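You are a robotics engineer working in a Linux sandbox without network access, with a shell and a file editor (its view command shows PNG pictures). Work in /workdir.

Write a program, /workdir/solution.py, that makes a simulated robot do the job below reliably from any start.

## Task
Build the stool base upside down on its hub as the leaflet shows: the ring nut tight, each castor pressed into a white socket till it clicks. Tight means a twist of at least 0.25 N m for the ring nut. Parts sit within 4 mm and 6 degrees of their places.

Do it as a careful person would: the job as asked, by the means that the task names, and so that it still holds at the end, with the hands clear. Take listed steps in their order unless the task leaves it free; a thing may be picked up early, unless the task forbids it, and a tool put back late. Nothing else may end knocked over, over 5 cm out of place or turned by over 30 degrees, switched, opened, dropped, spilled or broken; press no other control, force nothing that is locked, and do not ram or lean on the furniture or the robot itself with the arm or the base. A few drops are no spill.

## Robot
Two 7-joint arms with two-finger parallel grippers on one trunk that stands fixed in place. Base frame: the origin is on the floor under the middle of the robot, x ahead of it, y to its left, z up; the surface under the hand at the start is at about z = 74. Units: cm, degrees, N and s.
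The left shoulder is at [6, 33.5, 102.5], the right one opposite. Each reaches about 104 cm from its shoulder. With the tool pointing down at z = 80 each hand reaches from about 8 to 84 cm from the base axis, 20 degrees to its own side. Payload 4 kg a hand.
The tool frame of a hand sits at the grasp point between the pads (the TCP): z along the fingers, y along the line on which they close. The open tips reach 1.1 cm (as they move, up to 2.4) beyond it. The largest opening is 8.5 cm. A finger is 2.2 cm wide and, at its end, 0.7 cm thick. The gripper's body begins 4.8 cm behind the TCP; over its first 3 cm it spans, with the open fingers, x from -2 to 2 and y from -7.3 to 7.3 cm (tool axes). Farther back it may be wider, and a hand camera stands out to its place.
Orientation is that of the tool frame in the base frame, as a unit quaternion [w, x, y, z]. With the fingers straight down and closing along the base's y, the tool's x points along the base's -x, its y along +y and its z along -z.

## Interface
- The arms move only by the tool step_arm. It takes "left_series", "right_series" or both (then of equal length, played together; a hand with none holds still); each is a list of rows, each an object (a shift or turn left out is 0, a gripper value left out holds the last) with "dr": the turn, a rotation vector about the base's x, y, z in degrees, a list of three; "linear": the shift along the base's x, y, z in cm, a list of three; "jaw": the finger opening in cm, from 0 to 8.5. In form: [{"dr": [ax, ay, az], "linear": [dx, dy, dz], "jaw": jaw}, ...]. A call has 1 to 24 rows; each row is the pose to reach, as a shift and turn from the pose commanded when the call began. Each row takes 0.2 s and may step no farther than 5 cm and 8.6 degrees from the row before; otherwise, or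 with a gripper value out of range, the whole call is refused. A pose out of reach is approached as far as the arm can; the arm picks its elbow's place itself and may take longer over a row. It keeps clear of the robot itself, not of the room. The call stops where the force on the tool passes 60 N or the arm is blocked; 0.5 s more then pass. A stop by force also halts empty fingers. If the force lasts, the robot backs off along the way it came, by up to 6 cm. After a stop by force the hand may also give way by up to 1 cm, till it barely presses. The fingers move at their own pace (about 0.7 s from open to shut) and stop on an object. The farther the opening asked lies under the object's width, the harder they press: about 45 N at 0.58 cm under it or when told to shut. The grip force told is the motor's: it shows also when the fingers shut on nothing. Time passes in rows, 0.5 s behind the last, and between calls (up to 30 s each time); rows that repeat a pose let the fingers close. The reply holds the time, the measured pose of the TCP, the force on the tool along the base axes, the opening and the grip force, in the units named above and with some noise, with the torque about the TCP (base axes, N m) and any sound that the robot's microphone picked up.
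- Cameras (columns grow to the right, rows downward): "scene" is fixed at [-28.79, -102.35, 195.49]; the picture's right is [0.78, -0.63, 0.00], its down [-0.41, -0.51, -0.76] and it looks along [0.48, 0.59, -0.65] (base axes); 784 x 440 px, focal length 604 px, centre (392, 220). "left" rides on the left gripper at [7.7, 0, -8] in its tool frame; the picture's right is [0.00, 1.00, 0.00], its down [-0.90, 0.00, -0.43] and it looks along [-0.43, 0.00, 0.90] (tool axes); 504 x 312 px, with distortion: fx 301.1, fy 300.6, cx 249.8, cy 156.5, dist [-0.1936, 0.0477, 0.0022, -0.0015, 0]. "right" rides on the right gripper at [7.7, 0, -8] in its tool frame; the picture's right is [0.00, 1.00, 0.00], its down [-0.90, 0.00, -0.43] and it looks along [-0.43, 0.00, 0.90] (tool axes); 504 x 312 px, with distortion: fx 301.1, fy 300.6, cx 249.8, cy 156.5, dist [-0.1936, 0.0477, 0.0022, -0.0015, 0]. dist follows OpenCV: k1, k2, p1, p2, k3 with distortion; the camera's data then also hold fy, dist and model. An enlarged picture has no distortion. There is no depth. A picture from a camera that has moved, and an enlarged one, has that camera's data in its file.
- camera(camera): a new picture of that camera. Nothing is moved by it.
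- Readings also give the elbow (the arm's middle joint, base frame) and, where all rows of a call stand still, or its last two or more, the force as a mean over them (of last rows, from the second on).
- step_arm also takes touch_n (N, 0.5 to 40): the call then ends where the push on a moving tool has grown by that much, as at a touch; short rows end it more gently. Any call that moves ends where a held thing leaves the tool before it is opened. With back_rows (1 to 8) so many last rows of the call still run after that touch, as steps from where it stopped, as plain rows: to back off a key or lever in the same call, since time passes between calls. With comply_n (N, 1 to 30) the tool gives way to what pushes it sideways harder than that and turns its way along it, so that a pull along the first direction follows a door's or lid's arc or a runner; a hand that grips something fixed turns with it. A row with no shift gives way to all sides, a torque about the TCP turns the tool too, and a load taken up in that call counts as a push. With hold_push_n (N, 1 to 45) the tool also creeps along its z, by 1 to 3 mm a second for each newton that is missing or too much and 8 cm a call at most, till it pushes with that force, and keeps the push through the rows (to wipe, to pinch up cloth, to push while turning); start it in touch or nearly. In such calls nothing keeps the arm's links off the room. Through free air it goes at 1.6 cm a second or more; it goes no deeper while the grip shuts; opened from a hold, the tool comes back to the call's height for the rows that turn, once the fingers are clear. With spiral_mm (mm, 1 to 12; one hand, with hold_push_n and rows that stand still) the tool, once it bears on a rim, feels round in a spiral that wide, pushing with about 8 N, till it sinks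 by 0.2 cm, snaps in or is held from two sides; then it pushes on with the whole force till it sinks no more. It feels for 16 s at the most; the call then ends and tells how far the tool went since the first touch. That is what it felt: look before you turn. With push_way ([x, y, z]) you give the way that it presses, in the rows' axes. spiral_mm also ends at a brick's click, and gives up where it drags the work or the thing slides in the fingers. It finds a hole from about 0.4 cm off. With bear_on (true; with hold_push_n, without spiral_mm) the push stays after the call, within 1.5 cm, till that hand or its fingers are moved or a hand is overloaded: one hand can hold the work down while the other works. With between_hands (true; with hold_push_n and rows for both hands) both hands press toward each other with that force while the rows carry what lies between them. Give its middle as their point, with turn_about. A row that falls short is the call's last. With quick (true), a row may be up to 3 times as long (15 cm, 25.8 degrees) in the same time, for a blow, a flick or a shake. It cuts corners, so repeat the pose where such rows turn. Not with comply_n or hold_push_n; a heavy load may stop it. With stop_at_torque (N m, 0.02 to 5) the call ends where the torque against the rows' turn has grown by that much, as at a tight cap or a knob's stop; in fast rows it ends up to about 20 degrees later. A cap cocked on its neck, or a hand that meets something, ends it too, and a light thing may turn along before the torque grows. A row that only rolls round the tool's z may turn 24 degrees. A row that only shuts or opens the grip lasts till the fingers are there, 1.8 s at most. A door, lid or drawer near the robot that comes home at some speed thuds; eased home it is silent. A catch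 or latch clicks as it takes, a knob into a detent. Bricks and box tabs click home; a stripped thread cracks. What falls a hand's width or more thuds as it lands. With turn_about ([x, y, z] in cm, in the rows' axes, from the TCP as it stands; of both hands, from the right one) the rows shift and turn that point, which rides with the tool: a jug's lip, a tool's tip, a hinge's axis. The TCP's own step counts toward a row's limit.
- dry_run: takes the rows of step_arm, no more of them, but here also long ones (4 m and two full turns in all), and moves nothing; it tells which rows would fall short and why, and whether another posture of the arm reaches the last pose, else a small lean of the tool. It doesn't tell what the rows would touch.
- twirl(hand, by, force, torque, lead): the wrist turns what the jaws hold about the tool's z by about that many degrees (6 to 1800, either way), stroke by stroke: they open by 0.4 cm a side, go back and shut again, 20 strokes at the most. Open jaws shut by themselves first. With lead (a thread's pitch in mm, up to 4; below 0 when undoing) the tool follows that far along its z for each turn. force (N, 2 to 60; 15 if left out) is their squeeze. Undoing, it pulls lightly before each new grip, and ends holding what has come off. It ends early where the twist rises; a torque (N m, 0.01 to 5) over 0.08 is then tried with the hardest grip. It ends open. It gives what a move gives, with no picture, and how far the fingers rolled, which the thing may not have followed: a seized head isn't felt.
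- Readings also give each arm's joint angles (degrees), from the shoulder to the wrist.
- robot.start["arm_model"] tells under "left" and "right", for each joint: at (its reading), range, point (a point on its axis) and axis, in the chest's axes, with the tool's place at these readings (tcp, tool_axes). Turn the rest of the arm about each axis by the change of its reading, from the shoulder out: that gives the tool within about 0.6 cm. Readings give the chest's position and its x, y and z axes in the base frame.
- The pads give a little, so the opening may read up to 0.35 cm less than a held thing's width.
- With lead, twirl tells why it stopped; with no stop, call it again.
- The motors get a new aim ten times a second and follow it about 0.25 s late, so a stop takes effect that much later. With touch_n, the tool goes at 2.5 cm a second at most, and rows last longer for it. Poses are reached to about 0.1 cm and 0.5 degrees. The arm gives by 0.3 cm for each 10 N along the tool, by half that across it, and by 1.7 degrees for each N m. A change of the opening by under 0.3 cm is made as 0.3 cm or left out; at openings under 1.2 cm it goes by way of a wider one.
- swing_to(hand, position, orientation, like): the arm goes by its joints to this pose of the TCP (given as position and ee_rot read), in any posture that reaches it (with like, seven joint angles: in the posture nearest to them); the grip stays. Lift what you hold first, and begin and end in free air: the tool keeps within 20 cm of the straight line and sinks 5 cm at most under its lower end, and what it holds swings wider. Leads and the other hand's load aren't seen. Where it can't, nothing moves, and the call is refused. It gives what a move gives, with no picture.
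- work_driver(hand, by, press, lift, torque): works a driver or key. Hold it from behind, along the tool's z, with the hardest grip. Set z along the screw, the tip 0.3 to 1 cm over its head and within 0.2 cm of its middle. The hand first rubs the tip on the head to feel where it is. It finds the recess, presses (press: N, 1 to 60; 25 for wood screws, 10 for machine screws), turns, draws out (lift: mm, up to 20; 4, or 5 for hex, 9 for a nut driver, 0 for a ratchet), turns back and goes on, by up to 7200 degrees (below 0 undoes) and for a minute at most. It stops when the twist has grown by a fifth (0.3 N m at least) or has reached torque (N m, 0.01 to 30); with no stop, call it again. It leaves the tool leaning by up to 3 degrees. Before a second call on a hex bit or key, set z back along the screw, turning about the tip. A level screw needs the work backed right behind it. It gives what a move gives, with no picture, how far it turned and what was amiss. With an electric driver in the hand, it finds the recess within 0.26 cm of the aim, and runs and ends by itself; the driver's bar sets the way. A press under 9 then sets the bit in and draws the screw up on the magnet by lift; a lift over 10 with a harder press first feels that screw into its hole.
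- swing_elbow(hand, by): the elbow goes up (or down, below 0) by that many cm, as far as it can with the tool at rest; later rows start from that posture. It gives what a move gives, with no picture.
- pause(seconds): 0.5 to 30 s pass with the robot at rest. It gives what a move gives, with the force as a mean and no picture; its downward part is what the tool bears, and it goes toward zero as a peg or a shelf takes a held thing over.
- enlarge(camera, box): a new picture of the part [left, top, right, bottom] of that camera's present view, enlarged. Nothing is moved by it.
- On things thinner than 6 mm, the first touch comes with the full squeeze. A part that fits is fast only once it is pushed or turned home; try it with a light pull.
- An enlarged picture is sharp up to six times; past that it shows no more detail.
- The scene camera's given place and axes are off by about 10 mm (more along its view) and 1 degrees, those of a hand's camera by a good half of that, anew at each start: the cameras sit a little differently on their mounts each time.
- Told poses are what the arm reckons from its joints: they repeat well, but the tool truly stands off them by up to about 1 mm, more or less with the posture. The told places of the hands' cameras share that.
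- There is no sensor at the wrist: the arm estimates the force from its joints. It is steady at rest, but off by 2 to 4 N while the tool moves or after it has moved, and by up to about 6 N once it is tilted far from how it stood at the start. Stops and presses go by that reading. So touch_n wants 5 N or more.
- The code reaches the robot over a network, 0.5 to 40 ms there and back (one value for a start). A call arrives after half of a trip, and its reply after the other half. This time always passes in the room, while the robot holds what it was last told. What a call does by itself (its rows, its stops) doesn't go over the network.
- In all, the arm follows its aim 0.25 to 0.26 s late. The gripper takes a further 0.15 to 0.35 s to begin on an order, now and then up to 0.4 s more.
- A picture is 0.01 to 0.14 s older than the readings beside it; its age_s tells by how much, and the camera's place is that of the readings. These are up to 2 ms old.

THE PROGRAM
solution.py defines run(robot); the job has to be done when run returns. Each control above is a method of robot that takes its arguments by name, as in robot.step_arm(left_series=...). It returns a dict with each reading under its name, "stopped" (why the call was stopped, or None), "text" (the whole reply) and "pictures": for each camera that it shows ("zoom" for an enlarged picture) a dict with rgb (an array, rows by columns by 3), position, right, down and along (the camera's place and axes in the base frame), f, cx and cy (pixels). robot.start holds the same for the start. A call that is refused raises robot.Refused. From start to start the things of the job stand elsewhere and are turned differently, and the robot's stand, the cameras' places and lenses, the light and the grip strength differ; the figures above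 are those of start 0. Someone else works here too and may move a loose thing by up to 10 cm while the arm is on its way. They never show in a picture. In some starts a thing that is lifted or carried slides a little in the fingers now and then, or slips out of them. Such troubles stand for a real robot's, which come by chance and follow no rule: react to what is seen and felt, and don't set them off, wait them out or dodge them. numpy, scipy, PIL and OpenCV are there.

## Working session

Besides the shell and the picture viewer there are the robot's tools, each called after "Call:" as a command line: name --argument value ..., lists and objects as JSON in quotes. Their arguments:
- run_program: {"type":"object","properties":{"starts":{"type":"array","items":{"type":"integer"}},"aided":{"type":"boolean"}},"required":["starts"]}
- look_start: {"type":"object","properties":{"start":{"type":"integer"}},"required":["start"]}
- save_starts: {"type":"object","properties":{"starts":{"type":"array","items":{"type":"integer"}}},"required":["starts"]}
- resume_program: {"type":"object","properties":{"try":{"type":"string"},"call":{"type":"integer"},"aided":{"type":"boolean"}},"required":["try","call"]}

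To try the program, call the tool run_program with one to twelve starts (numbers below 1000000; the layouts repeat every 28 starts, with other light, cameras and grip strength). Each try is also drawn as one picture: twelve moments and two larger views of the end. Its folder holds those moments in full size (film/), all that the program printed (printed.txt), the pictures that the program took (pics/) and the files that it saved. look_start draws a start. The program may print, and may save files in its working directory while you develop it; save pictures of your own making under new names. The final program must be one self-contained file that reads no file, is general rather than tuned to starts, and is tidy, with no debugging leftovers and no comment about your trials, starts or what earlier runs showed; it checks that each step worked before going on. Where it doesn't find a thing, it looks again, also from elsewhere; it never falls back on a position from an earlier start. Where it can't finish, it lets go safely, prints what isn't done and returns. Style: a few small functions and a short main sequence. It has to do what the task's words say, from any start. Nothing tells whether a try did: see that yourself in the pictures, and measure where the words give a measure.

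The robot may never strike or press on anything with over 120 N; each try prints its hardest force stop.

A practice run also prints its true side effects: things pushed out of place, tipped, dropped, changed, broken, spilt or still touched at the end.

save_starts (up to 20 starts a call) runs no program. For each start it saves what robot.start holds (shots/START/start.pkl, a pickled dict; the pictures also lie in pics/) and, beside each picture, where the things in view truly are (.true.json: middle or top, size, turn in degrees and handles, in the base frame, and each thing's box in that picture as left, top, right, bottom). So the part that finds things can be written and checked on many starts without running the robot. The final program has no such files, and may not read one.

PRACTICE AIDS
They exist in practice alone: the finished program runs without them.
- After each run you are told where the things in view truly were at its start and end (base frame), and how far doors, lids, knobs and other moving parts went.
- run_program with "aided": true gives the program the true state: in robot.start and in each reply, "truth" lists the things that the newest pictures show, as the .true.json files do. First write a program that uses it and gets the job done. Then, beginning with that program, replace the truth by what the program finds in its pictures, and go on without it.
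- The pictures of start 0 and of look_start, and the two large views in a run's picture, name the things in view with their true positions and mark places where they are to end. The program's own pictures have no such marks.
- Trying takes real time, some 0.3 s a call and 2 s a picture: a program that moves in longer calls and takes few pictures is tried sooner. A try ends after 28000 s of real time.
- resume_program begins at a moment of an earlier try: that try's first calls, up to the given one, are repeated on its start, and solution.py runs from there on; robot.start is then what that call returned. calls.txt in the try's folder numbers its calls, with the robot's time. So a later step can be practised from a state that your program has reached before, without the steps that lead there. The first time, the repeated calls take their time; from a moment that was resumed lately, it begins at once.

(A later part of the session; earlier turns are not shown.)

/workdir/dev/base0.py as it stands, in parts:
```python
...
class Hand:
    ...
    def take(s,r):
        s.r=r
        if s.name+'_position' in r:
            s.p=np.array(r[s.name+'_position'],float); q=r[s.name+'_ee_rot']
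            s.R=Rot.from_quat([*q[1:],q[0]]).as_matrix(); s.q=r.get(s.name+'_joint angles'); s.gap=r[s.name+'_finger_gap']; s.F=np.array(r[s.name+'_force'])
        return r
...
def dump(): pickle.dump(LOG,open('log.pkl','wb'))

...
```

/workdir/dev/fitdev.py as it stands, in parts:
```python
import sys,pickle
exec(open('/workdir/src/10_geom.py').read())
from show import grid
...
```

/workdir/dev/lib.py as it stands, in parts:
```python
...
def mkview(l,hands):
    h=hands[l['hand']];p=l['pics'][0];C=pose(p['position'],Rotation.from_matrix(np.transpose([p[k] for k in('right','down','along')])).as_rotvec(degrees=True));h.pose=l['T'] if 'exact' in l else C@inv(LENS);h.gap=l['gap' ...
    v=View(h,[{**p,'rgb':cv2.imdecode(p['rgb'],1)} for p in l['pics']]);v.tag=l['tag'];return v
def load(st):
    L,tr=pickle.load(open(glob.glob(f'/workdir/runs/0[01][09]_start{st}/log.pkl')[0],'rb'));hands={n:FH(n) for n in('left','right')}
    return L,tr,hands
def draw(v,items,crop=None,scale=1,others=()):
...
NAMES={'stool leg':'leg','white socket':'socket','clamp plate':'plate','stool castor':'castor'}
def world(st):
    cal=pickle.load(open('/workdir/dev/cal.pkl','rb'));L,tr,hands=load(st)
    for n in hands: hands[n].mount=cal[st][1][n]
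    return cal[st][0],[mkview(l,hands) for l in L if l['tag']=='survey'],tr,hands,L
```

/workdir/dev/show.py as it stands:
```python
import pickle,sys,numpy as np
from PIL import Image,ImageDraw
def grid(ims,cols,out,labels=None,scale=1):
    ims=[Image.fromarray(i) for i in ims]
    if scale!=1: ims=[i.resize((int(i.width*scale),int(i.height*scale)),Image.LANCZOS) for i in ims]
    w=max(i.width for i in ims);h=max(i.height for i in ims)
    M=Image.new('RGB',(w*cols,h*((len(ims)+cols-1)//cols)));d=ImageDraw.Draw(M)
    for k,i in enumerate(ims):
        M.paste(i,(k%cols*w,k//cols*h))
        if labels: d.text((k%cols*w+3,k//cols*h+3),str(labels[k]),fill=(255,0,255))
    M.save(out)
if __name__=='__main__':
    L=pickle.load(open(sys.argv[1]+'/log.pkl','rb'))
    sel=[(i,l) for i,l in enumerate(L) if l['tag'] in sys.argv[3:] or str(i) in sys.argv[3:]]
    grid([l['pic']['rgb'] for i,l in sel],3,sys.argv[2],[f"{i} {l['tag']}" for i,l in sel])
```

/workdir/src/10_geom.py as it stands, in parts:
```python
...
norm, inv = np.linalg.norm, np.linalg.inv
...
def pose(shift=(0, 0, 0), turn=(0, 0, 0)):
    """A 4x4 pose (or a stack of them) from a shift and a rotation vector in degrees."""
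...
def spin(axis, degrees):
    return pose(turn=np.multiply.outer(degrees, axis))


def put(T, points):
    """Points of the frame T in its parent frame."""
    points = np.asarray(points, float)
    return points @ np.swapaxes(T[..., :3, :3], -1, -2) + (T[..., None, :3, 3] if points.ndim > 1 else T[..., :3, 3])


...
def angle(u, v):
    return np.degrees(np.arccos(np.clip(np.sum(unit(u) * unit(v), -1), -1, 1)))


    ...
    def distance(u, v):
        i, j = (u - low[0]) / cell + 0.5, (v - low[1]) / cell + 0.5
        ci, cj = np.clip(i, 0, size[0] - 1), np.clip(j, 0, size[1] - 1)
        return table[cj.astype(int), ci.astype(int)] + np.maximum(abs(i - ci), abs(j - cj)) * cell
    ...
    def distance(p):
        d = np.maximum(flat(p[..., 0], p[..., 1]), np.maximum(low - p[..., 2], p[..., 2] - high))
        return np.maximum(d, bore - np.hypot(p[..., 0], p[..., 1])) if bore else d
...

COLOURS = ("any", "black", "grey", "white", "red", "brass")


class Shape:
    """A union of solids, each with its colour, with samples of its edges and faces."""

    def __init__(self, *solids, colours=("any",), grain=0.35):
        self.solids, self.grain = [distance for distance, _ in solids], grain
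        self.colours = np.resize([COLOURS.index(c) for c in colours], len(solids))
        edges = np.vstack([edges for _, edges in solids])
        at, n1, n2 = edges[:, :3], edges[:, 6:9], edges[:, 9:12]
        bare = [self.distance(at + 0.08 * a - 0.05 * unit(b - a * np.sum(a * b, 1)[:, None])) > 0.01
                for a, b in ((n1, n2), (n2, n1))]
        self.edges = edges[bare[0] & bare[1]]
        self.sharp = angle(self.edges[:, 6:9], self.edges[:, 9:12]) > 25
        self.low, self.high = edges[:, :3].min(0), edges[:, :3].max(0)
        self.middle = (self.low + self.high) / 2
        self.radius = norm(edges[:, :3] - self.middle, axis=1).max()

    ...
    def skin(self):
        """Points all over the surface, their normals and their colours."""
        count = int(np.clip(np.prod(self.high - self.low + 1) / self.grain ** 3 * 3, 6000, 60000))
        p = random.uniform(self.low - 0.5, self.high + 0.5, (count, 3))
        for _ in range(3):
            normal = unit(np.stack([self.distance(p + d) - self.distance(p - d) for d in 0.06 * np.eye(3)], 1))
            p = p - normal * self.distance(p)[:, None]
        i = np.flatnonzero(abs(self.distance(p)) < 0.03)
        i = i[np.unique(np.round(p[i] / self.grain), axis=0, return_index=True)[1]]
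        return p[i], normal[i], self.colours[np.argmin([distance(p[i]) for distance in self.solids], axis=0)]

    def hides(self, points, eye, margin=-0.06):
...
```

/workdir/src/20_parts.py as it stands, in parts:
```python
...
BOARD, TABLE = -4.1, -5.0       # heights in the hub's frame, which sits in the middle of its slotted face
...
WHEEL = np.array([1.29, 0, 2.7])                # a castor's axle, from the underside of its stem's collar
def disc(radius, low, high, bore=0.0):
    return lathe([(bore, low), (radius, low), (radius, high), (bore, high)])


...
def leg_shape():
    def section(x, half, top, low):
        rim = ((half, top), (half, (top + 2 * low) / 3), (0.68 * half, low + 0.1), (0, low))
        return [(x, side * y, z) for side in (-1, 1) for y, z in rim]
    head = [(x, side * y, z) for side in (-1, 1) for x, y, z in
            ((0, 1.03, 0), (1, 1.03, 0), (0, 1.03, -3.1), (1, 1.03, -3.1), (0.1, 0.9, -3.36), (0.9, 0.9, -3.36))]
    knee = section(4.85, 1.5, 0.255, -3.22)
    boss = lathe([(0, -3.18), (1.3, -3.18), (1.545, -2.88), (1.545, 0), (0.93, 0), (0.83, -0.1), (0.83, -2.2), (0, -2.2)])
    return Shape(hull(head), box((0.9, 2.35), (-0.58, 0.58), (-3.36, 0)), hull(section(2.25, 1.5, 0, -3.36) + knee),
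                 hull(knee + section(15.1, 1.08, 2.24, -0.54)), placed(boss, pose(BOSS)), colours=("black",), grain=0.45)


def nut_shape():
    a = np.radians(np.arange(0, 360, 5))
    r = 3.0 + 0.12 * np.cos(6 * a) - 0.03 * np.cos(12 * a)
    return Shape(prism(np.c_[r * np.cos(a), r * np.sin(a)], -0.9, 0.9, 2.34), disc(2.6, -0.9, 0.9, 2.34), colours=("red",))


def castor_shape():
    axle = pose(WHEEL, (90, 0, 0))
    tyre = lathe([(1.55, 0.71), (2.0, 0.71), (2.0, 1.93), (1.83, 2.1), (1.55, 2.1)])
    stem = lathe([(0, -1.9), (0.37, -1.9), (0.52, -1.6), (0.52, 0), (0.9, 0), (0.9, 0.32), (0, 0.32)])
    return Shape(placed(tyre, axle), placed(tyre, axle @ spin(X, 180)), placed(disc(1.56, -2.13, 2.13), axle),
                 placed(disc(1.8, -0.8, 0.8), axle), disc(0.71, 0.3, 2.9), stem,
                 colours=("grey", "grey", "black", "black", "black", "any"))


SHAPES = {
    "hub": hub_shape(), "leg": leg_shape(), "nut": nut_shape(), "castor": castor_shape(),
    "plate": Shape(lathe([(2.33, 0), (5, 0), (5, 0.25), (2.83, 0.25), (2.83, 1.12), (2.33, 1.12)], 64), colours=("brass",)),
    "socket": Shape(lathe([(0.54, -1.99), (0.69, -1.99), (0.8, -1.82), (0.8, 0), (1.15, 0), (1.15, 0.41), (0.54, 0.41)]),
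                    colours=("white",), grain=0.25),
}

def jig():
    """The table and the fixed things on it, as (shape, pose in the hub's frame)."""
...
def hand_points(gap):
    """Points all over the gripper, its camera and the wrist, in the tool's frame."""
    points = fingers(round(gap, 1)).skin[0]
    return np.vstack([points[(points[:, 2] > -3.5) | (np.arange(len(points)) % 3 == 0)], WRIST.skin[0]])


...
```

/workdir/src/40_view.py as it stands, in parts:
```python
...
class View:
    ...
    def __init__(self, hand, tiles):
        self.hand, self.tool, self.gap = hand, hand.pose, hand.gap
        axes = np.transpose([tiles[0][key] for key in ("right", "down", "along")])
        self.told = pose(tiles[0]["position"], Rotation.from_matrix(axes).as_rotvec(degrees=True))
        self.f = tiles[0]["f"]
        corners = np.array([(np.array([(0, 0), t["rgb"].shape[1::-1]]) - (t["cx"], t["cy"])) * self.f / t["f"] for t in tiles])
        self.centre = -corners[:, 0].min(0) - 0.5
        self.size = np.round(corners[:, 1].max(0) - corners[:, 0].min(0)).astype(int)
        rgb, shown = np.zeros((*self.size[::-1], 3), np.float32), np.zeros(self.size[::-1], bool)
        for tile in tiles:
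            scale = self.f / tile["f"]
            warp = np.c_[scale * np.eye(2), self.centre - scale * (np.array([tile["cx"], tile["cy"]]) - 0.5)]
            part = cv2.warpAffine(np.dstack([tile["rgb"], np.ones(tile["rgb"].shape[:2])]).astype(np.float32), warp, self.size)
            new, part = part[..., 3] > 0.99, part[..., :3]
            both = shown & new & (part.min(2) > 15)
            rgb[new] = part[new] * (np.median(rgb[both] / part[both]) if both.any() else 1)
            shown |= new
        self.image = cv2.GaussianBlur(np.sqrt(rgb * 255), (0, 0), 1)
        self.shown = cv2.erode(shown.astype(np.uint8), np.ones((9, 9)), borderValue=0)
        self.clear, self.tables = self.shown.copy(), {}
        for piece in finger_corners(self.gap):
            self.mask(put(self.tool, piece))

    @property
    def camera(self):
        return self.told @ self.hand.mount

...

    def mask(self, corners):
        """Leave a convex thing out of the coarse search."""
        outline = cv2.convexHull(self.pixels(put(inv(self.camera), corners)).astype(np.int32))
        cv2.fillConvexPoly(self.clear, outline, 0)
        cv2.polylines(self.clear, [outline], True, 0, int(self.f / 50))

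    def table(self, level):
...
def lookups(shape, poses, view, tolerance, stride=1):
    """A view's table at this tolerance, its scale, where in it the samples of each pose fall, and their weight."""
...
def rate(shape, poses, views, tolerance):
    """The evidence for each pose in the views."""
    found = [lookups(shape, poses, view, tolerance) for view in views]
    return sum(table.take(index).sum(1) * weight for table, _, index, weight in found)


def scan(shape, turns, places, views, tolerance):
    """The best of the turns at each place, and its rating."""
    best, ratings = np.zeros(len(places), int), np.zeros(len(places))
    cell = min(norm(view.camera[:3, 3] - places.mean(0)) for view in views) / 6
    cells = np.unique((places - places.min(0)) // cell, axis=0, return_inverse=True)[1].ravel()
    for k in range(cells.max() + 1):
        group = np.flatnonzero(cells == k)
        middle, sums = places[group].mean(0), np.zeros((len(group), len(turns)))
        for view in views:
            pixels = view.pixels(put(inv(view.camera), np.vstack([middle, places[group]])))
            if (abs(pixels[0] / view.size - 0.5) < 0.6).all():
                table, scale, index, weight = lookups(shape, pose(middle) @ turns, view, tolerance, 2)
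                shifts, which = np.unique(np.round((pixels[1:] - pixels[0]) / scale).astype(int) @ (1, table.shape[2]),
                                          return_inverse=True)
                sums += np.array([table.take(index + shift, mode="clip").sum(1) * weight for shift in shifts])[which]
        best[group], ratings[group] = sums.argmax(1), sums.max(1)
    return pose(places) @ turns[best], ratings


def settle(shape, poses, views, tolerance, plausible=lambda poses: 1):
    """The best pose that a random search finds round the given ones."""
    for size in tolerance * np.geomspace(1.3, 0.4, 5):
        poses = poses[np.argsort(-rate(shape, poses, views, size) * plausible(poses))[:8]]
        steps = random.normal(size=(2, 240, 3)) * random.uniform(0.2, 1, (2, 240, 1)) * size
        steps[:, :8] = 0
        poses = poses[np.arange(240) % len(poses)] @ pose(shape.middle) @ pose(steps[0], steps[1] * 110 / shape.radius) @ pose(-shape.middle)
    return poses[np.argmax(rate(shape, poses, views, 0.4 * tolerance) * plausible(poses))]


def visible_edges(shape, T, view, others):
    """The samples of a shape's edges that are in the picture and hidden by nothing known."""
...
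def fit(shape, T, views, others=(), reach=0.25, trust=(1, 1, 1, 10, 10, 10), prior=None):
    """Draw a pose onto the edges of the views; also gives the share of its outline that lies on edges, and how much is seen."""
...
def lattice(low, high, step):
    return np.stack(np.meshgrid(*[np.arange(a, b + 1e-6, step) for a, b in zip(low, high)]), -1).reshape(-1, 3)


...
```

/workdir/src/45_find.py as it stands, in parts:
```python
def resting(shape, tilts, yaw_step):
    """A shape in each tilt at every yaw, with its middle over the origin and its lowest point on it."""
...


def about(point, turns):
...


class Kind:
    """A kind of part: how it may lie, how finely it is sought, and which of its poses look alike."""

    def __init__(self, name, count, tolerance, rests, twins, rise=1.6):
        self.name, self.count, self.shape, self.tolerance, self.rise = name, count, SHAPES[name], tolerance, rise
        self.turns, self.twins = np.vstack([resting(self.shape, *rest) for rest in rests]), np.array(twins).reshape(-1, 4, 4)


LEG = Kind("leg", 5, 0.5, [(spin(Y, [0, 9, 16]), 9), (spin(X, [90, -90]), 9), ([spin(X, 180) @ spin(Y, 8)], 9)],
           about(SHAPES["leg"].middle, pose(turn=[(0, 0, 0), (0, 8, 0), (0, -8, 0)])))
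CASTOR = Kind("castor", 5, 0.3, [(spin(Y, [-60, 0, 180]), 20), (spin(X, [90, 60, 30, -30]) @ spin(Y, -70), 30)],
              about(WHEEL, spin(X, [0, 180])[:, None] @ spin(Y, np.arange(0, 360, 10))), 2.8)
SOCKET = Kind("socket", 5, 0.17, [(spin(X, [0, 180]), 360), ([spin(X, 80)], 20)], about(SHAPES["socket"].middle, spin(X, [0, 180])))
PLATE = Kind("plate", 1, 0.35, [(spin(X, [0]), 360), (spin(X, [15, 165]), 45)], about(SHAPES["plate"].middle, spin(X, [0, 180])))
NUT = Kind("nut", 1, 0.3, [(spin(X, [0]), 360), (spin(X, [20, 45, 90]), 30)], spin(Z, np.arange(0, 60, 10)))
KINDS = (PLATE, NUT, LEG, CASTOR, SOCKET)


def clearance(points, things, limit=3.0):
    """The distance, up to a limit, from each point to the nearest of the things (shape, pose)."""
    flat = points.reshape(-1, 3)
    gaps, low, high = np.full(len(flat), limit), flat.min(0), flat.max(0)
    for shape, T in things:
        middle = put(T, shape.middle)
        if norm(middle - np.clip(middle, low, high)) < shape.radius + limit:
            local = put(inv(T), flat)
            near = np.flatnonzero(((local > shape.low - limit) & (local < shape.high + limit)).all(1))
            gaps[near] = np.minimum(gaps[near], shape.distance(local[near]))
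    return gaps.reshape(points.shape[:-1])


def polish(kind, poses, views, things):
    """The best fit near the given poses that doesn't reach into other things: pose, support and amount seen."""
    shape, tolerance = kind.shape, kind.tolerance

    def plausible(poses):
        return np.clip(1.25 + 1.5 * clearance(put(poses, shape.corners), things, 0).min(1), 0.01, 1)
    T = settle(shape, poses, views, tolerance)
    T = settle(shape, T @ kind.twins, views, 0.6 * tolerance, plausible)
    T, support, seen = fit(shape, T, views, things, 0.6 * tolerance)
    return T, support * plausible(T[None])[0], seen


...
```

```bash
cd /workdir; python3 - <<'E'
s=open('src/10_geom.py').read()
s=s.replace('''COLOURS = ("any", "black", "grey", "white", "red", "brass")


''','').replace('''"""A union of solids, each with its colour, with samples of its edges and faces."""''','''"""A union of solids, with samples of its edges and faces."""''').replace(''', colours=("any",), grain''',', grain').replace('''        self.colours = np.resize([COLOURS.index(c) for c in colours], len(solids))
''','').replace('"""Points all over the surface, their normals and their colours."""','"""Points all over the surface."""')
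s=s.replace('''        i = np.flatnonzero(abs(self.distance(p)) < 0.03)
        i = i[np.unique(np.round(p[i] / self.grain), axis=0, return_index=True)[1]]
        return p[i], normal[i], self.colours[np.argmin([distance(p[i]) for distance in self.solids], axis=0)]
''','''        p = np.vstack([self.corners, p[abs(self.distance(p)) < 0.03]])
        return p[np.unique(np.round(p / self.grain), axis=0, return_index=True)[1]]
''')
open('src/10_geom.py','w').write(s)
s=open('src/20_parts.py').read()
import re
s=s.replace(', colours=("black",)','').replace(', colours=("red",)','').replace(''', stem,
                 colours=("grey", "grey", "black", "black", "black", "any"))''',', stem, grain=0.5)').replace(', colours=("brass",)',', grain=0.6').replace('''
                    colours=("white",), grain=0.25)''',' grain=0.3)').replace('.skin[0]','.skin').replace("disc(2.6, -0.9, 0.9, 2.34))","disc(2.6, -0.9, 0.9, 2.34), grain=0.5)").replace("grain=0.45","grain=0.6")
open('src/20_parts.py','w').write(s)
s=open('src/40_view.py').read()
a=s.index("def scan(");b=s.index("def settle(")
s=s[:a]+'''def scan(shape, turns, places, views, tolerance):
    """The evidence for each of the turns at each place."""
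    evidence = np.zeros((len(places), len(turns)), np.float32)
    cell = min(norm(view.camera[:3, 3] - places.mean(0)) for view in views) / 6
    cells = np.unique((places - places.min(0)) // cell, axis=0, return_inverse=True)[1].ravel()
    for k in range(cells.max() + 1):
        group = np.flatnonzero(cells == k)
        middle = places[group].mean(0)
        for view in views:
            pixels = view.pixels(put(inv(view.camera), np.vstack([middle, places[group]])))
            if (abs(pixels[0] / view.size - 0.5) < 0.6).all():
                table, scale, index, weight = lookups(shape, pose(middle) @ turns, view, tolerance, 2)
                shifts = np.round((pixels[1:] - pixels[0]) / scale).astype(int) @ (1, table.shape[2])
                shifts, which = np.unique(shifts, return_inverse=True)
                evidence[group] += np.array([table.take(index + shift, mode="clip").sum(1) * weight for shift in shifts])[which]
    return evidence


'''+s[b:]
s=s.replace('''    def mask(self, corners):
        """Leave a convex thing out of the coarse search."""
        outline = cv2.convexHull(self.pixels(put(inv(self.camera), corners)).astype(np.int32))
        cv2.fillConvexPoly(self.clear, outline, 0)
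        cv2.polylines(self.clear, [outline], True, 0, int(self.f / 50))
''','''    def sample(self, picture, points):
        """What a map of the view holds at these points of the room, and which of them are in clear sight."""
        u, v = np.clip(self.pixels(put(inv(self.camera), points)), 0, self.size - 1).astype(int).T
        return picture[v, u], self.clear[v, u] > 0
''').replace('''            self.mask(put(self.tool, piece))
''','''            outline = cv2.convexHull(self.pixels(put(inv(self.camera) @ self.tool, piece)).astype(np.int32))
            cv2.fillConvexPoly(self.clear, outline, 0)
            cv2.polylines(self.clear, [outline], True, 0, int(self.f / 50))
''')
open('src/40_view.py','w').write(s)
s=open('src/45_find.py').read()
a=s.index("class Kind:");b=s.index("def clearance");c=s.index("def polish")
s=s[:a]+'''class Kind:
    """A kind of part: its colour against the board's, how it may lie, and which of its poses look alike."""

    def __init__(self, name, count, tolerance, colour, rests, twins=np.eye(4), rise=1.6):
        self.name, self.count, self.shape, self.tolerance = name, count, SHAPES[name], tolerance
        self.colour, self.twins, self.rise = colour, twins.reshape(-1, 4, 4), rise
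        rests = [resting(self.shape, *rest) for rest in rests]
        self.turns, self.rests = np.vstack(rests), np.repeat(range(len(rests)), [len(rest) for rest in rests])


def dark(light, warmth, redness):
    return (light < -0.4) & (warmth < -0.15) & (redness > -0.45)


LEG = Kind("leg", 5, 0.5, dark, [(spin(Y, [0, 9, 16]), 9), (spin(X, [90, -90]), 9), ([spin(X, 180) @ spin(Y, 8)], 9)])
CASTOR = Kind("castor", 5, 0.3, dark, [(spin(Y, [-95, 0, 180]), 20), (spin(X, [90, 60, 30, -30]) @ spin(Y, -95), 30)],
              about(WHEEL, spin(X, [0, 180])[:, None] @ spin(Y, np.arange(0, 360, 8))), 2.8)
SOCKET = Kind("socket", 5, 0.17, lambda light, warmth, redness: (light > -0.05) & (warmth < -0.17),
              [(spin(X, [0]), 360), (spin(X, [180]), 360), (spin(X, [79]), 20)])
PLATE = Kind("plate", 1, 0.35, lambda light, warmth, redness: light > -0.5,
             [(spin(X, [0]), 360), (spin(X, [15]), 60), (spin(X, [170]), 60)])
NUT = Kind("nut", 1, 0.3, lambda light, warmth, redness: redness > 0.45, [(spin(X, [0]), 360), (spin(X, [20, 45, 90]), 30)],
           spin(Z, np.arange(0, 60, 10)))
KINDS = (PLATE, NUT, LEG, CASTOR, SOCKET)


'''+s[b:c]+'''def plausible(shape, poses, things):
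    """A factor that is 1 for poses that rest on the things, and less for those that reach into them or float."""
    gap = clearance(put(poses, shape.skin[::1 if len(poses) == 1 else 4]), things, 1).min(1)
    gap = np.minimum(gap, clearance(put(poses, shape.corners), things, 1).min(1))
    return np.clip(np.minimum(1.3 + 1.5 * gap, 1.15 - 0.4 * gap), 0.01, 1)


def polish(kind, poses, views, things):
    """The best fit near the given poses: pose, support and amount seen."""
    shape, tolerance = kind.shape, kind.tolerance
    T = settle(shape, poses, views, tolerance)
    if len(kind.twins) > 1:
        T = settle(shape, T @ kind.twins, views, 0.6 * tolerance, lambda poses: plausible(shape, poses, things))
    T, support, seen = fit(shape, T, views, things, 0.6 * tolerance)
    return T, support * plausible(shape, T[None], things)[0], seen


def coloured(kind, points, views, hub):
    """Which of the points have the kind's colour close by in most views."""
    votes, voters = np.zeros(len(points)), np.zeros(len(points))
    for view in views:
        board, clear = view.sample(view.image, put(hub, lattice((-18, -43, BOARD), (21, 43, BOARD), 1)))
        red, green, blue = 2 * np.log((view.image + 1) / np.percentile(board[clear], 60, axis=0)).T if clear.sum() > 40 else [None] * 3
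        if red is not None:
            size = int(1.3 * kind.shape.radius.clip(0, 3.5) * view.f / norm(view.camera[:3, 3] - points, axis=1).min())
            match = kind.colour((red + green + blue) / 3, red - blue, red - green).T
            match, clear = view.sample(cv2.blur(np.float32(match), (size, size)), points)
            votes, voters = votes + (match > 0.08) * clear, voters + clear
    return votes > 0.6 * voters


def search(kind, views, low, high, things, hub):
    """Yields the fits of a kind in a region, roughly the likeliest first; what the caller adds to the things is left out."""
    shape = kind.shape
    places = lattice((*low[:2], hub[2, 3] + TABLE), (*high[:2], hub[2, 3] + TABLE + kind.rise), 1.5 * kind.tolerance)
    middles = places + put(kind.turns[0], shape.middle)
    keep = np.flatnonzero(coloured(kind, middles, views, hub))
    if not len(keep):
        return
    places, middles, evidence = places[keep], middles[keep], scan(shape, kind.turns, places[keep], views, kind.tolerance)
    best = evidence.max(1)
    while True:
        best[clearance(middles, things, 1) < 0.3] = 0
        if best.max() <= 0:
            return
        near = np.flatnonzero(norm(places[:, :2] - places[best.argmax(), :2], axis=1) < 0.3 * shape.radius + 0.8)
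        seeing = [view for view in views if (abs(view.pixels(put(inv(view.camera), middles[best.argmax()])) / view.size - 0.5) < 0.5).all()]
        poses, value = pose(places[near[evidence[near].argmax(0)]]) @ kind.turns, evidence[near].max(0)
        fits, peak = [], best.max()
        for rest in range(kind.rests.max() + 1):
            left = kind.rests == rest
            for _ in range(2):
                if left.any() and seeing and not any(support > 0.72 for _, support, _ in fits):
                    first = np.flatnonzero(left)[value[left].argmax()]
                    alike = left & (np.einsum("nij,ij->n", poses[:, :3, :3], poses[first, :3, :3]) > 2.5)
                    fits.append(polish(kind, poses[alike], seeing, things))
                    left &= ~alike
        best[near] = 0
        if fits:
            yield *max(fits, key=lambda found: found[1]), peak
'''
open('src/45_find.py','w').write(s)
E
cat > dev/t_all.py <<'E'
from lib import *
import lib,itertools
J=jig();out={}
for st in map(int,sys.argv[1:]):
    hub,views,tr,hands,L=world(st);things=[(s,hub@T) for s,T in J]+[(SHAPES['hub'],hub)];out[st]=[]
    for k in KINDS:
        t0=time.time();lo,hi=hub[:3,3]+(-25,-62,TABLE),hub[:3,3]+(22,52,TABLE);txt=''
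        for T,sup,n,ev in itertools.islice(search(k,views,lo,hi,things,hub),k.count+2):
            m=put(T,k.shape.middle)
            d=sorted((norm(m-t['centre']),t['tilt']) for t in tr if NAMES[t['name']]==k.name) or [(0,0)];ok=d[0][0]<.5 and abs(d[0][1]-angle(T[:3,2],Z))<12
            txt+=' %s%.0f/%.2f'%('' if ok else '*' if d[0][0]>2 else '?',ev,sup)
            if sup>.5: things.append((k.shape,T));out[st].append((k.name,T,sup))
        print(st,k.name,txt,'%.0fs'%(time.time()-t0),flush=True)
    pickle.dump(out[st],open(f'/tmp/all{st}.pkl','wb'))
E
cd dev; python3 t_all.py 0 4 > /tmp/a.txt & cd /workdir/dev; python3 t_all.py 15 5; wait; cat /tmp/a.txt
```

```text
15 plate  153/0.89 *70/0.41 *36/0.45 11s
15 nut  78/0.92 ?23/0.56 ?15/0.35 2s
15 leg  105/0.84 104/0.80 97/0.82 93/0.84 80/0.81 79/0.86 79/0.84 4s
15 castor  55/0.69 54/0.63 51/0.59 45/0.67 41/0.66 31/0.59 *25/0.38 11s
15 socket  33/0.75 32/0.66 31/0.71 26/0.68 21/0.70 ?10/0.72 *8/0.25 5s
5 plate  95/0.87 *74/0.37 *22/0.28 7s
5 nut  75/0.95 ?9/0.30 ?9/0.29 1s
5 leg  88/0.82 84/0.73 72/0.80 72/0.83 66/0.87 62/0.77 58/0.88 3s
5 castor  43/0.70 33/0.65 30/0.73 ?27/0.73 24/0.72 24/0.64 *16/0.35 8s
5 socket  19/0.75 16/0.64 15/0.82 ?9/0.62 *7/0.41 *7/0.26 *7/0.37 4s
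0 plate  *106/0.41 105/0.77 *29/0.36 11s
0 nut  100/0.93 ?18/0.41 ?10/0.36 2s
0 leg  117/0.90 117/0.84 110/0.82 108/0.81 94/0.81 94/0.75 73/0.81 5s
0 castor  59/0.67 ?49/0.70 41/0.77 39/0.70 33/0.78 *26/0.34 25/0.63 11s
0 socket  32/0.76 27/0.72 27/0.78 26/0.76 26/0.77 ?9/0.58 *6/0.29 4s
4 plate  108/0.87 *73/0.39 *15/0.31 7s
4 nut  77/0.97 14/0.99 ?12/0.34 1s
4 leg  83/0.82 77/0.87 72/0.88 69/0.88 64/0.85 *60/0.37 52/0.86 3s
4 castor  35/0.72 32/0.74 31/0.75 23/0.66 ?22/0.70 21/0.66 *20/0.32 7s
4 socket  20/0.69 20/0.76 19/0.73 19/0.72 18/0.72 ?5/0.58 5/0.74 3s
```

```bash
cd /workdir; python3 - <<'E'
s=open('src/45_find.py').read()
s=s.replace('''        best[near] = 0
        if fits:
''','''        best[near] = 0
        fits = [found for found in fits if all(other is not shape or norm(put(T, shape.middle) - put(found[0], shape.middle)) > 1.3
                                               for other, T in things)]
        if fits:
''')
open('src/45_find.py','w').write(s)
E
cat > dev/t_all.py <<'E'
from lib import *
import lib,itertools
J=jig();out={}
for st in map(int,sys.argv[1:]):
    hub,views,tr,hands,L=world(st);things=[(s,hub@T) for s,T in J]+[(SHAPES['hub'],hub)];out[st]=[];txt='';t0=time.time();ims=[]
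    for k in KINDS:
        lo,hi=hub[:3,3]+(-25,-62,TABLE),hub[:3,3]+(22,52,TABLE);txt+=' | '+k.name[:3];found=0;left=[t for t in tr if NAMES[t['name']]==k.name]
        for T,sup,n,ev in itertools.islice(search(k,views,lo,hi,things,hub),k.count+6):
            m=put(T,k.shape.middle);t=min(left,key=lambda t:norm(m-t['centre']),default=None);d=norm(m-t['centre']) if t else 0;dt=angle(T[:3,2],Z)-t['tilt'] if t else 0;ok=d<.5 and abs(dt)<12
            txt+=' %s%.0f'%('' if ok else '*' if d>2 else '?',sup*100)
            if sup>.52:
                things.append((k.shape,T));out[st].append((k.name,T,sup));found+=1
                if d<2 and t: left=[x for x in left if x is not t]
                if not ok:
                    txt+='(%.1f %.0f/%s)'%(d,angle(T[:3,2],Z),t['tilt']);vs=sorted(views,key=lambda v:-len(visible_edges(k.shape,T,v,()))/norm(v.camera[:3,3]-T[:3,3]))[:3]
                    ims.append(np.hstack([cv2.resize(draw(v,[(k.shape,T)],(m,k.shape.radius*1.4),3),(170,170),interpolation=cv2.INTER_AREA) for v in vs]))
                if found==k.count: break
        for t in left: txt+=' MISS%s'%t['centre']
    print(st,txt,'%.0fs'%(time.time()-t0),flush=True)
    pickle.dump((out[st],ims),open(f'/tmp/all{st}.pkl','wb'))
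E
cat > dev/all.sh <<'E'
cd /workdir/dev; python3 t_all.py 0 1 2 3 4 5 6 > /tmp/a.txt 2>&1 & cd /workdir/dev; python3 t_all.py 7 8 9 10 11 12 15 >/tmp/b.txt 2>&1; wait; cat /tmp/a.txt /tmp/b.txt
python3 -c "
import pickle,glob;from show import grid
I=[(s,i) for s in [*range(13),15] for i in pickle.load(open(f'/tmp/all{s}.pkl','rb'))[1]]
I and grid([i for s,i in I],3,'../v/a.png',[s for s,i in I])"
E
bash dev/all.sh
```

```text
0  | pla *41 77 | nut 93 | leg 89 83 83 81 *31 74 | cas 70 ?69(0.2 88/102) 77 70 78 | soc 76 75 77 77 77 32s
1  | pla 91 | nut 96 | leg 71 84 85 79 80 | cas 71 69 70 ?56(0.3 109/95) 66 | soc 63 72 75 74 60 21s
2  | pla 79 | nut 83 | leg 74 74 78 58 77 | cas 61 63 68 64 68 | soc 74 69 69 80 74 21s
3  | pla 90 | nut 98 | leg 80 88 87 90 88 | cas 60 73 70 67 69 | soc 70 77 75 66 75 19s
4  | pla 87 | nut 97 | leg 82 55 87 88 *36 *0 86 | cas 73 74 73 66 ?65(0.3 79/95) | soc 74 73 65 64 76 20s
5  | pla 88 | nut 94 | leg 82 75 81 85 *37 78 | cas 70 64 73 73 72 | soc 74 65 81 ?59(0.5 66/79) *35 *32 *37 *19 *36 *31 *28 MISS[73.2, -28.5, 76.1] 22s
6  | pla 86 | nut 95 | leg 67 76 63 81 83 | cas 73 66 ?67(0.3 97/109) 71 ?61(1.9 87/2) | soc 69 78 62 74 73 21s
7  | pla 91 | nut 94 | leg 63 78 *0 84 86 83 | cas 72 71 71 ?65(1.6 83/2) 68 | soc 77 80 70 72 85 25s
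8  | pla 90 | nut 93 | leg 90 89 86 87 *39 *41 *34 83 | cas 74 70 67 ?62(0.4 109/96) *63(2.5 72/89) MISS[45.1, -22.3, 76.1] | soc 80 78 72 76 79 23s
9  | pla 82 | nut 94 | leg 81 81 87 86 82 | cas 64 61 70 72 71 | soc 71 70 79 80 *34 *39 *37 *43 *36 *23 ?69(0.2 14/0) 22s
10  | pla *40 88 | nut 95 | leg 83 88 90 86 87 | cas 70 67 71 *62(2.4 137/2) 65 MISS[58.8, -23.2, 78.4] | soc 71 78 75 57 *50 *37 77 22s
11  | pla 78 | nut 82 | leg 83 76 81 *34 69 *0 *35 *33 *0 *0 1 MISS[85.0, 28.8, 76.6] | cas 50 ?52 61 63 ?60(0.4 15/2) 64 *39 ?51 *27 *0 *0 MISS[63.5, -21.7, 76.9] | soc 68 70 72 69 69 33s
12  | pla 79 | nut 94 | leg 60 87 64 84 85 | cas *68(2.4 61/90) 67 62 ?64(0.5 77/94) *46 *0 74 MISS[79.0, -38.9, 76.6] | soc 70 73 71 72 81 22s
15  | pla 90 | nut 92 | leg 83 80 82 81 *33 *30 77 | cas 70 62 58 68 65 | soc 76 67 72 73 72 31s
```

View /workdir/v/a.png

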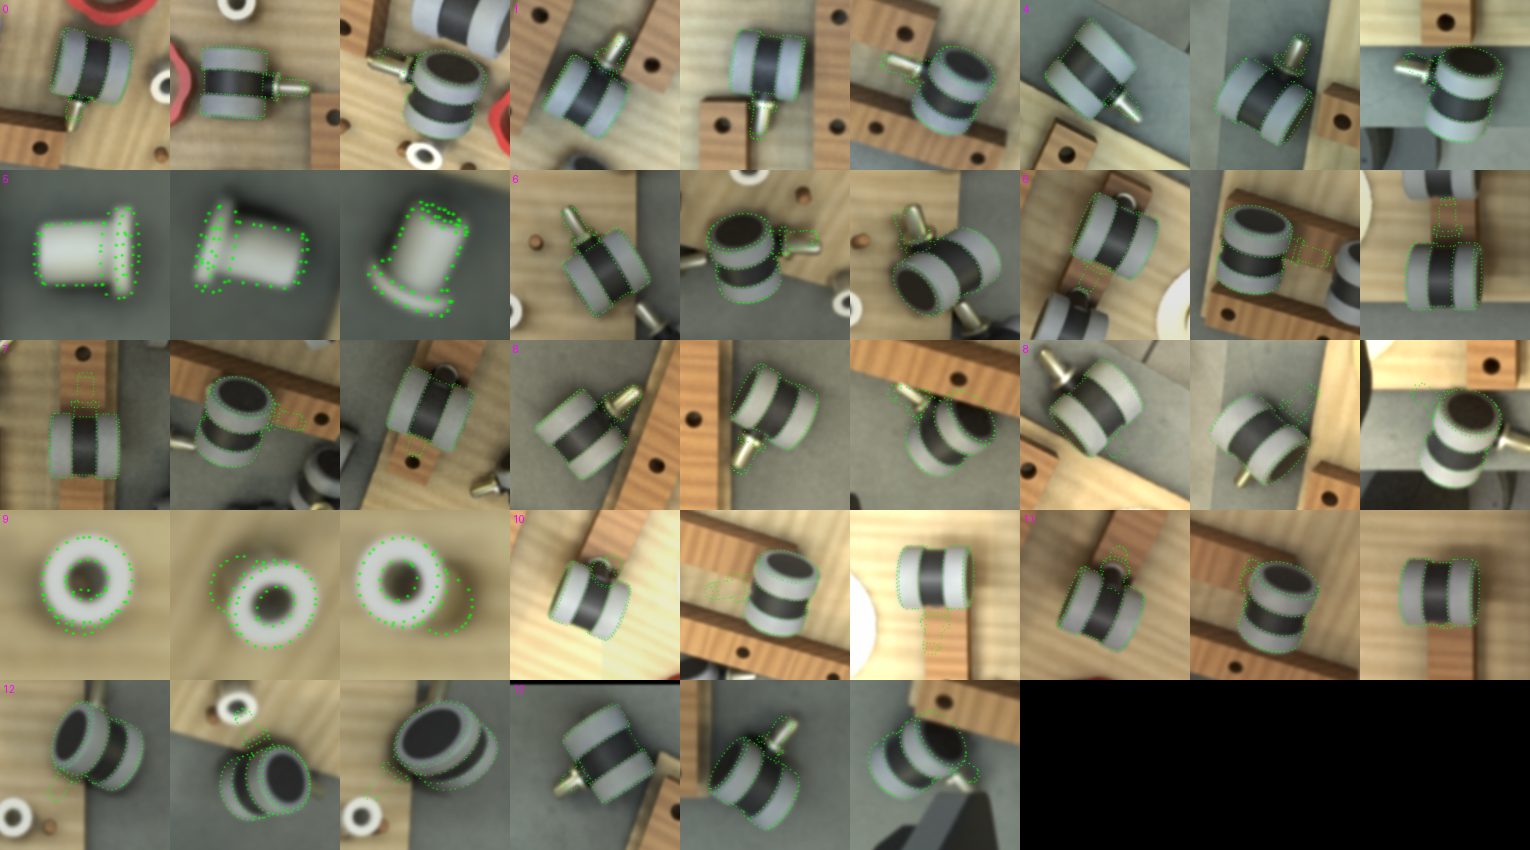

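```bash
cd /workdir/dev; cat > t_m.py <<'E'
from lib import *
J=jig();ims=[]
for st,p,r in((11,(87,27,76),13),(11,(63.5,-21.7,76.9),6),(5,(73.2,-28.5,76.1),6)):
    hub,views,tr,hands,L=world(st);p=np.array(p);things=[(s,hub@T) for s,T in J[1:]]
    vs=sorted([v for v in views if v.sample(v.image,p[None])[1][0]],key=lambda v:norm(v.camera[:3,3]-p))[:4]
    ims+=[cv2.resize(draw(v,things,(p,r),3),(380,380),interpolation=cv2.INTER_AREA) for v in vs]
grid(ims,4,'../v/a.png')
E
python3 t_m.py
```

```text
(no output)
```

View /workdir/v/a.png

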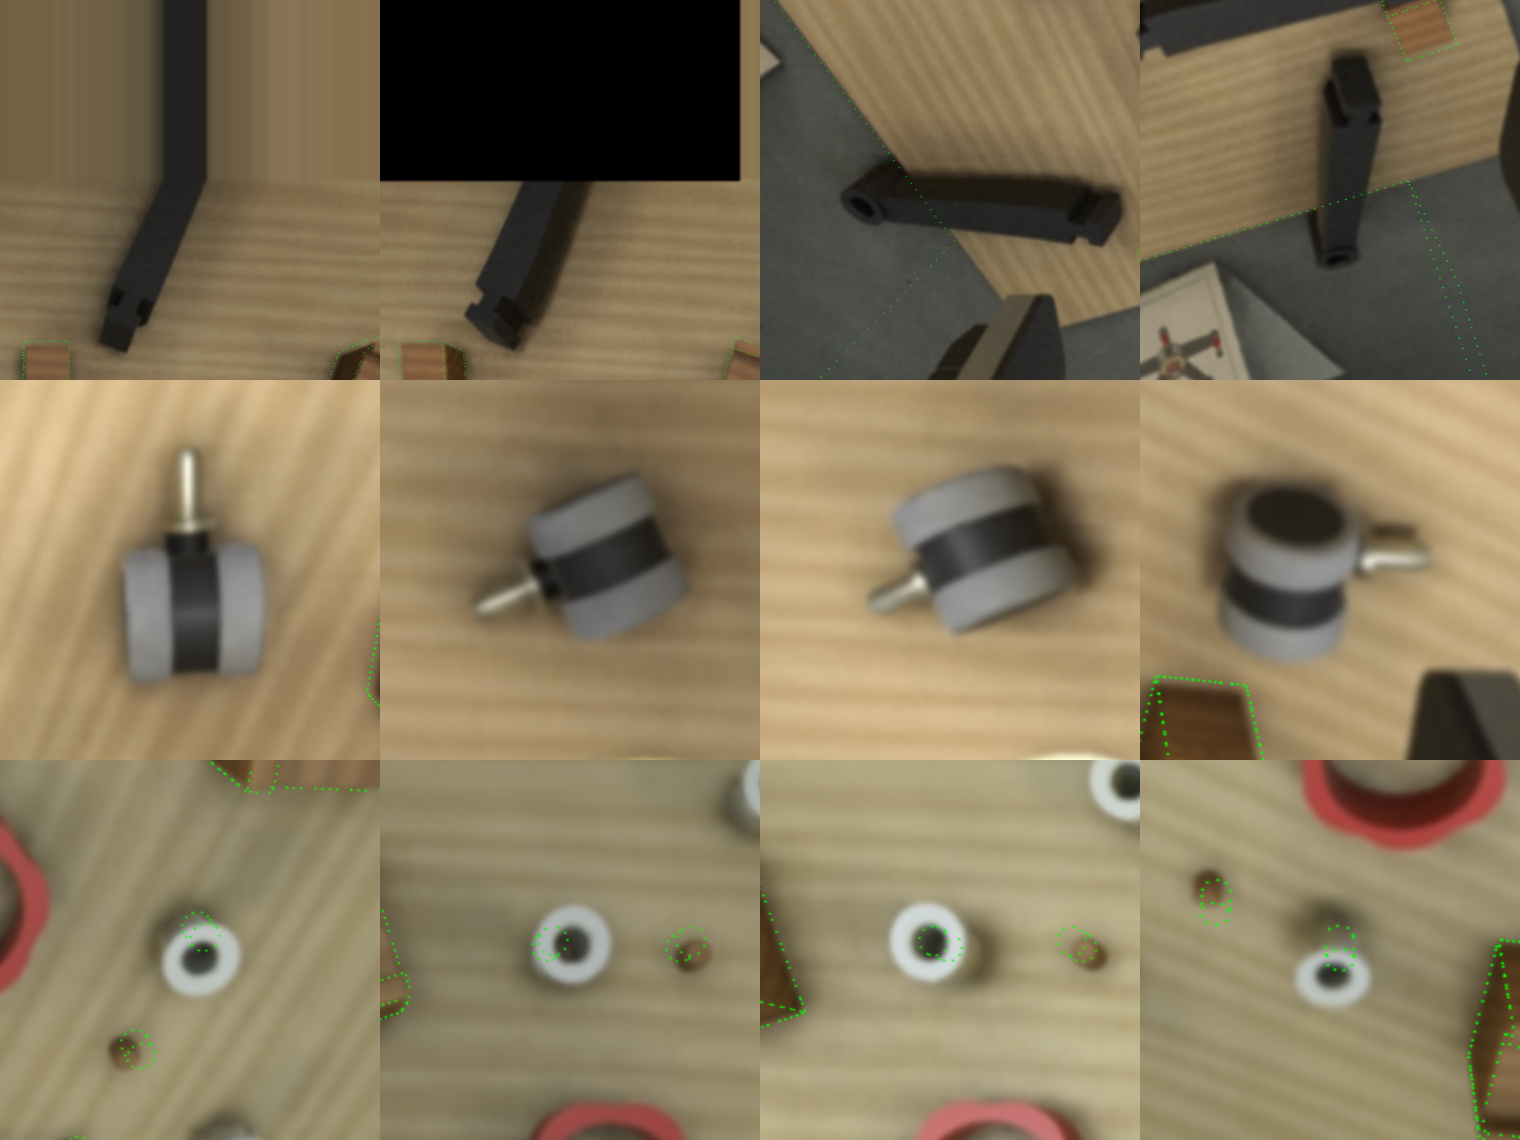

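```bash
cd /workdir/dev; cat > t_o.py <<'E'
from lib import *
ims=[];S=[*range(13),15]
for st in S:
    hub,views,tr,hands,L=world(st);views+=[mkview(l,hands) for l in L[:2]]
    xs,ys=np.arange(48,-27,-.35),np.arange(65,-100,-.35);P=put(hub,np.stack(np.broadcast_arrays(xs[:,None],ys[None],TABLE),-1).reshape(-1,3))
    out=np.zeros((len(P),3));best=np.full(len(P),1e9)
    for v in views:
        c,k=v.sample(v.image,P);k&=put(inv(v.camera),P)[:,2]>5;d=norm(P-v.camera[:3,3],axis=1);k&=d<best;out[k]=c[k]**2/255;best[k]=d[k]
    im=out.reshape(len(xs),len(ys),3).clip(0,255).astype(np.uint8)
    for y in range(-80,61,20): cv2.line(im,(int((65-y)/.35),0),(int((65-y)/.35),8),(255,0,255))
    for x in (22.2,30,40): cv2.line(im,(0,int((48-x)/.35)),(20,int((48-x)/.35)),(255,0,255))
    cv2.line(im,(int(125/.35),0),(int(125/.35),300),(255,0,255));ims.append(im)
grid(ims,3,'../v/a.png',S)
E
python3 t_o.py
```

```text
(no output)
```

View /workdir/v/a.png

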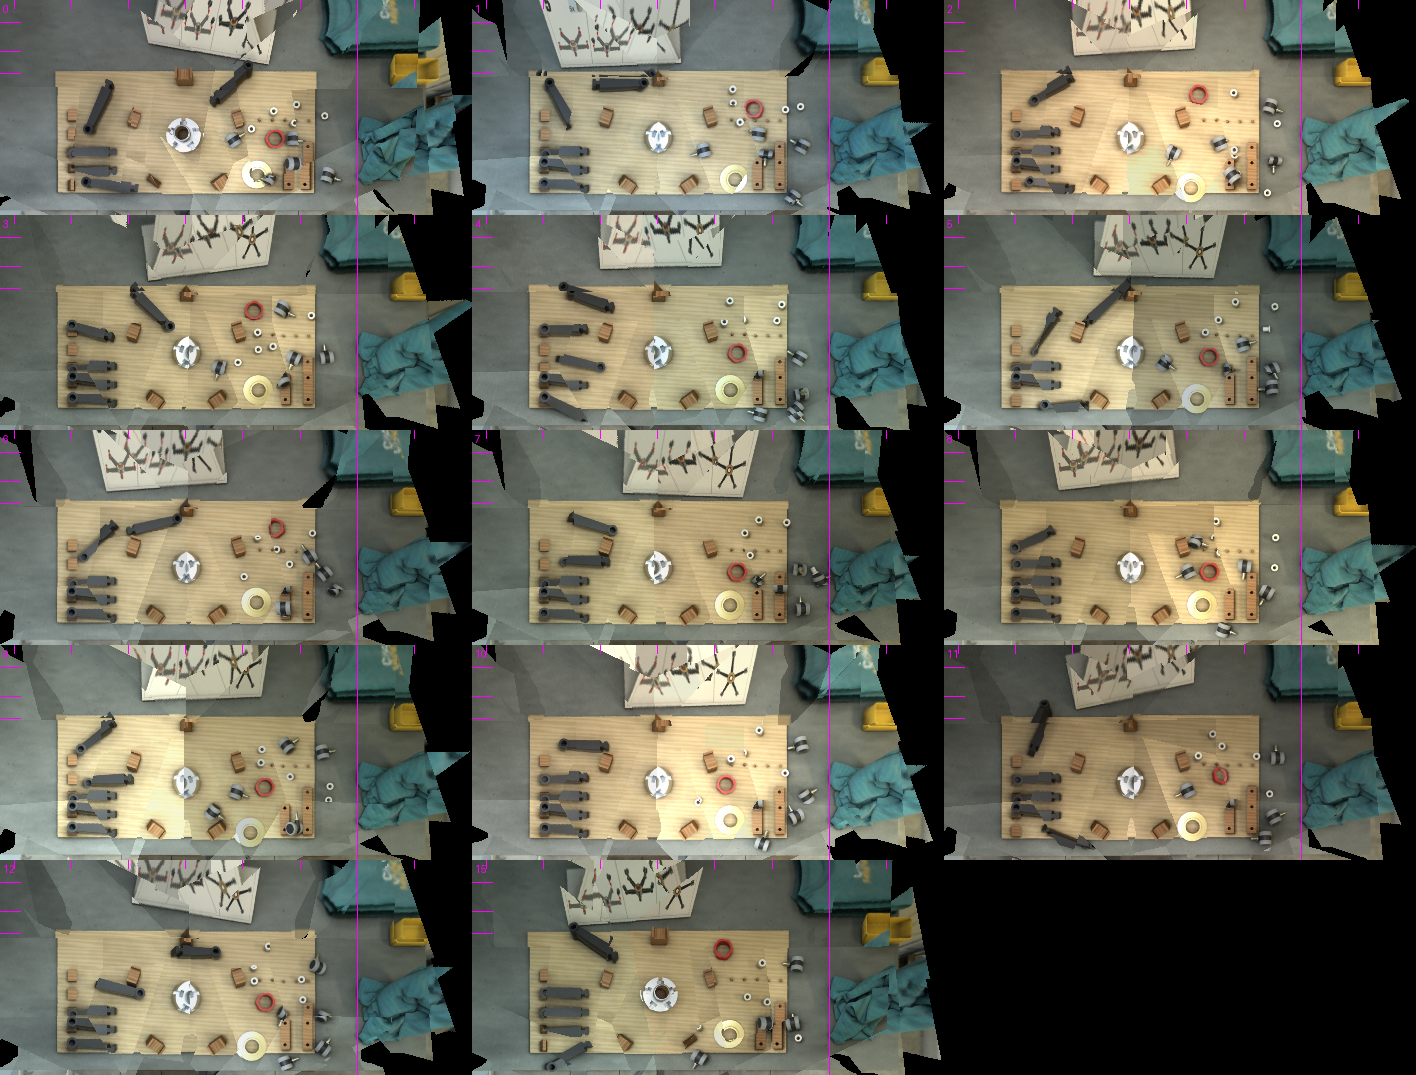

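```bash
cd /workdir/dev; cat > t_j.py <<'E'
from lib import *
J=jig()[2:];R=[]
for st in (0,3,5,7,9,15):
    hub,views,tr,hands,L=world(st);r=[]
    for s,T in J:
        T2,sup,n=fit(s,hub@T,views,(),.4,(1,1,.3,.01,.01,2));r.append(np.r_[(inv(hub)@T2-T)[:3,3],sup])
    R.append(r)
for (s,T),m,sd in zip(J,np.median(R,0),np.std(R,0)): print(s.high-s.low,T[:2,3],m,sd[:3])
E
python3 t_j.py
```

```text
[3.2 5.2 4. ] [19.  0.] [ 0.03 -0.    0.03  0.68] [0.06 0.02 0.07]
[3.2 5.2 4. ] [ 5.87 18.07] [ 0.02 -0.02 -0.04  0.81] [0.06 0.05 0.04]
[3.2 5.2 4. ] [-15.37  11.17] [ 0.03  0.01 -0.04  0.75] [0.05 0.05 0.03]
[3.2 5.2 4. ] [-15.37 -11.17] [ 0.01 -0.01 -0.07  0.76] [0.04 0.04 0.02]
[3.2 5.2 4. ] [  5.87 -18.07] [ 0.01 -0.   -0.09  0.8 ] [0.05 0.04 0.08]
[2.6 3.  2.2] [-17.2 -42.4] [-0.05 -0.1  -0.11  0.79] [0.05 0.05 0.05]
[2.6 3.  2.2] [-10.  -42.4] [-0.01 -0.12 -0.09  0.6 ] [0.06 0.06 0.05]
[2.6 3.  2.2] [ -2.8 -42.4] [ 0.   -0.12 -0.11  0.7 ] [0.06 0.07 0.05]
[2.6 3.  2.2] [-17.2 -35.1] [-0.01 -0.11 -0.1   0.72] [0.05 0.05 0.06]
[2.6 3.  2.2] [-10.  -35.1] [ 0.01 -0.1  -0.07  0.6 ] [0.06 0.06 0.06]
[4.8 3.  2.2] [-17.2 -42.4] [ 0.02 -0.11 -0.11  0.79] [0.05 0.06 0.04]
[4.8 3.  2.2] [-10.  -42.4] [ 0.04 -0.12 -0.11  0.77] [0.05 0.06 0.05]
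[4.8 3.  2.2] [-17.2 -35.1] [-0.06 -0.1  -0.08  0.73] [0.11 0.06 0.04]
[3.6 3.  2.7] [-17.25  40.  ] [ 0.01  0.03 -0.06  0.73] [0.08 0.03 0.06]
[3.6 3.  2.7] [-11.15  40.  ] [ 0.01  0.02 -0.02  0.62] [0.09 0.03 0.06]
[3.6 3.  2.7] [-5.05 40.  ] [ 0.    0.01 -0.05  0.6 ] [0.08 0.03 0.03]
[3.6 3.  2.7] [ 1.05 40.  ] [ 0.   -0.01  0.    0.79] [0.09 0.04 0.03]
[3.6 3.  2.7] [ 7.15 40.  ] [-0.01 -0.01 -0.01  0.85] [0.1  0.05 0.03]
[0.9 0.9 1.1] [  6.  -42.5] [-0.04 -0.12 -0.05  0.38] [0.03 0.08 0.1 ]
[0.9 0.9 1.1] [  6.   -38.15] [-0.06 -0.09 -0.05  0.36] [0.05 0.05 0.05]
[0.9 0.9 1.1] [  6.  -33.8] [-0.06 -0.08  0.01  0.41] [0.07 0.04 0.07]
[0.9 0.9 1.1] [  6.   -29.45] [-0.06 -0.04  0.08  0.34] [0.07 0.03 0.07]
[0.9 0.9 1.1] [  6.  -25.1] [-0.06 -0.05  0.05  0.34] [0.07 0.07 0.09]
```

```bash
cd /workdir/dev; cat > t_j.py <<'E'
from lib import *
hub,views,tr,hands,L=world(3)
for r,h in((.3,1.1),(.38,.8),(.38,1.1),(.38,1.4),(.38,1.8),(.45,1.1),(.45,1.5)):
    s=Shape(disc(r,0,h));o=[]
    for k in (0,2,4):
        P=hub@pose(lattice((5.2,4.35*k-43.3,BOARD),(6.8,4.35*k-41.7,BOARD),.1));T=P[rate(s,P,views,.1).argmax()]
        T2,sup,n=fit(s,T,views,(),.1,(1,1,.03,.01,.01,2));o+=[*(inv(hub)@T2)[:2,3],sup]
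    print(r,h,np.array(o))
E
python3 t_j.py
```

```text
0.3 1.1 [  5.56 -42.62   0.73   5.55 -34.08   0.65   6.14 -24.33   0.32]
0.38 0.8 [  5.73 -42.71   0.79   5.76 -34.17   0.71   6.06 -24.42   0.32]
0.38 1.1 [  5.65 -42.67   0.76   5.65 -34.13   0.78   6.08 -24.44   0.34]
0.38 1.4 [  5.64 -42.68   0.65   5.65 -34.11   0.65   5.98 -24.41   0.35]
0.38 1.8 [  5.62 -42.74   0.6    5.66 -34.15   0.54   5.92 -24.28   0.4 ]
0.45 1.1 [  5.69 -42.75   0.8    5.7  -34.13   0.75   6.07 -24.52   0.39]
0.45 1.5 [  5.69 -42.75   0.65   5.7  -34.15   0.65   5.93 -24.39   0.38]
```

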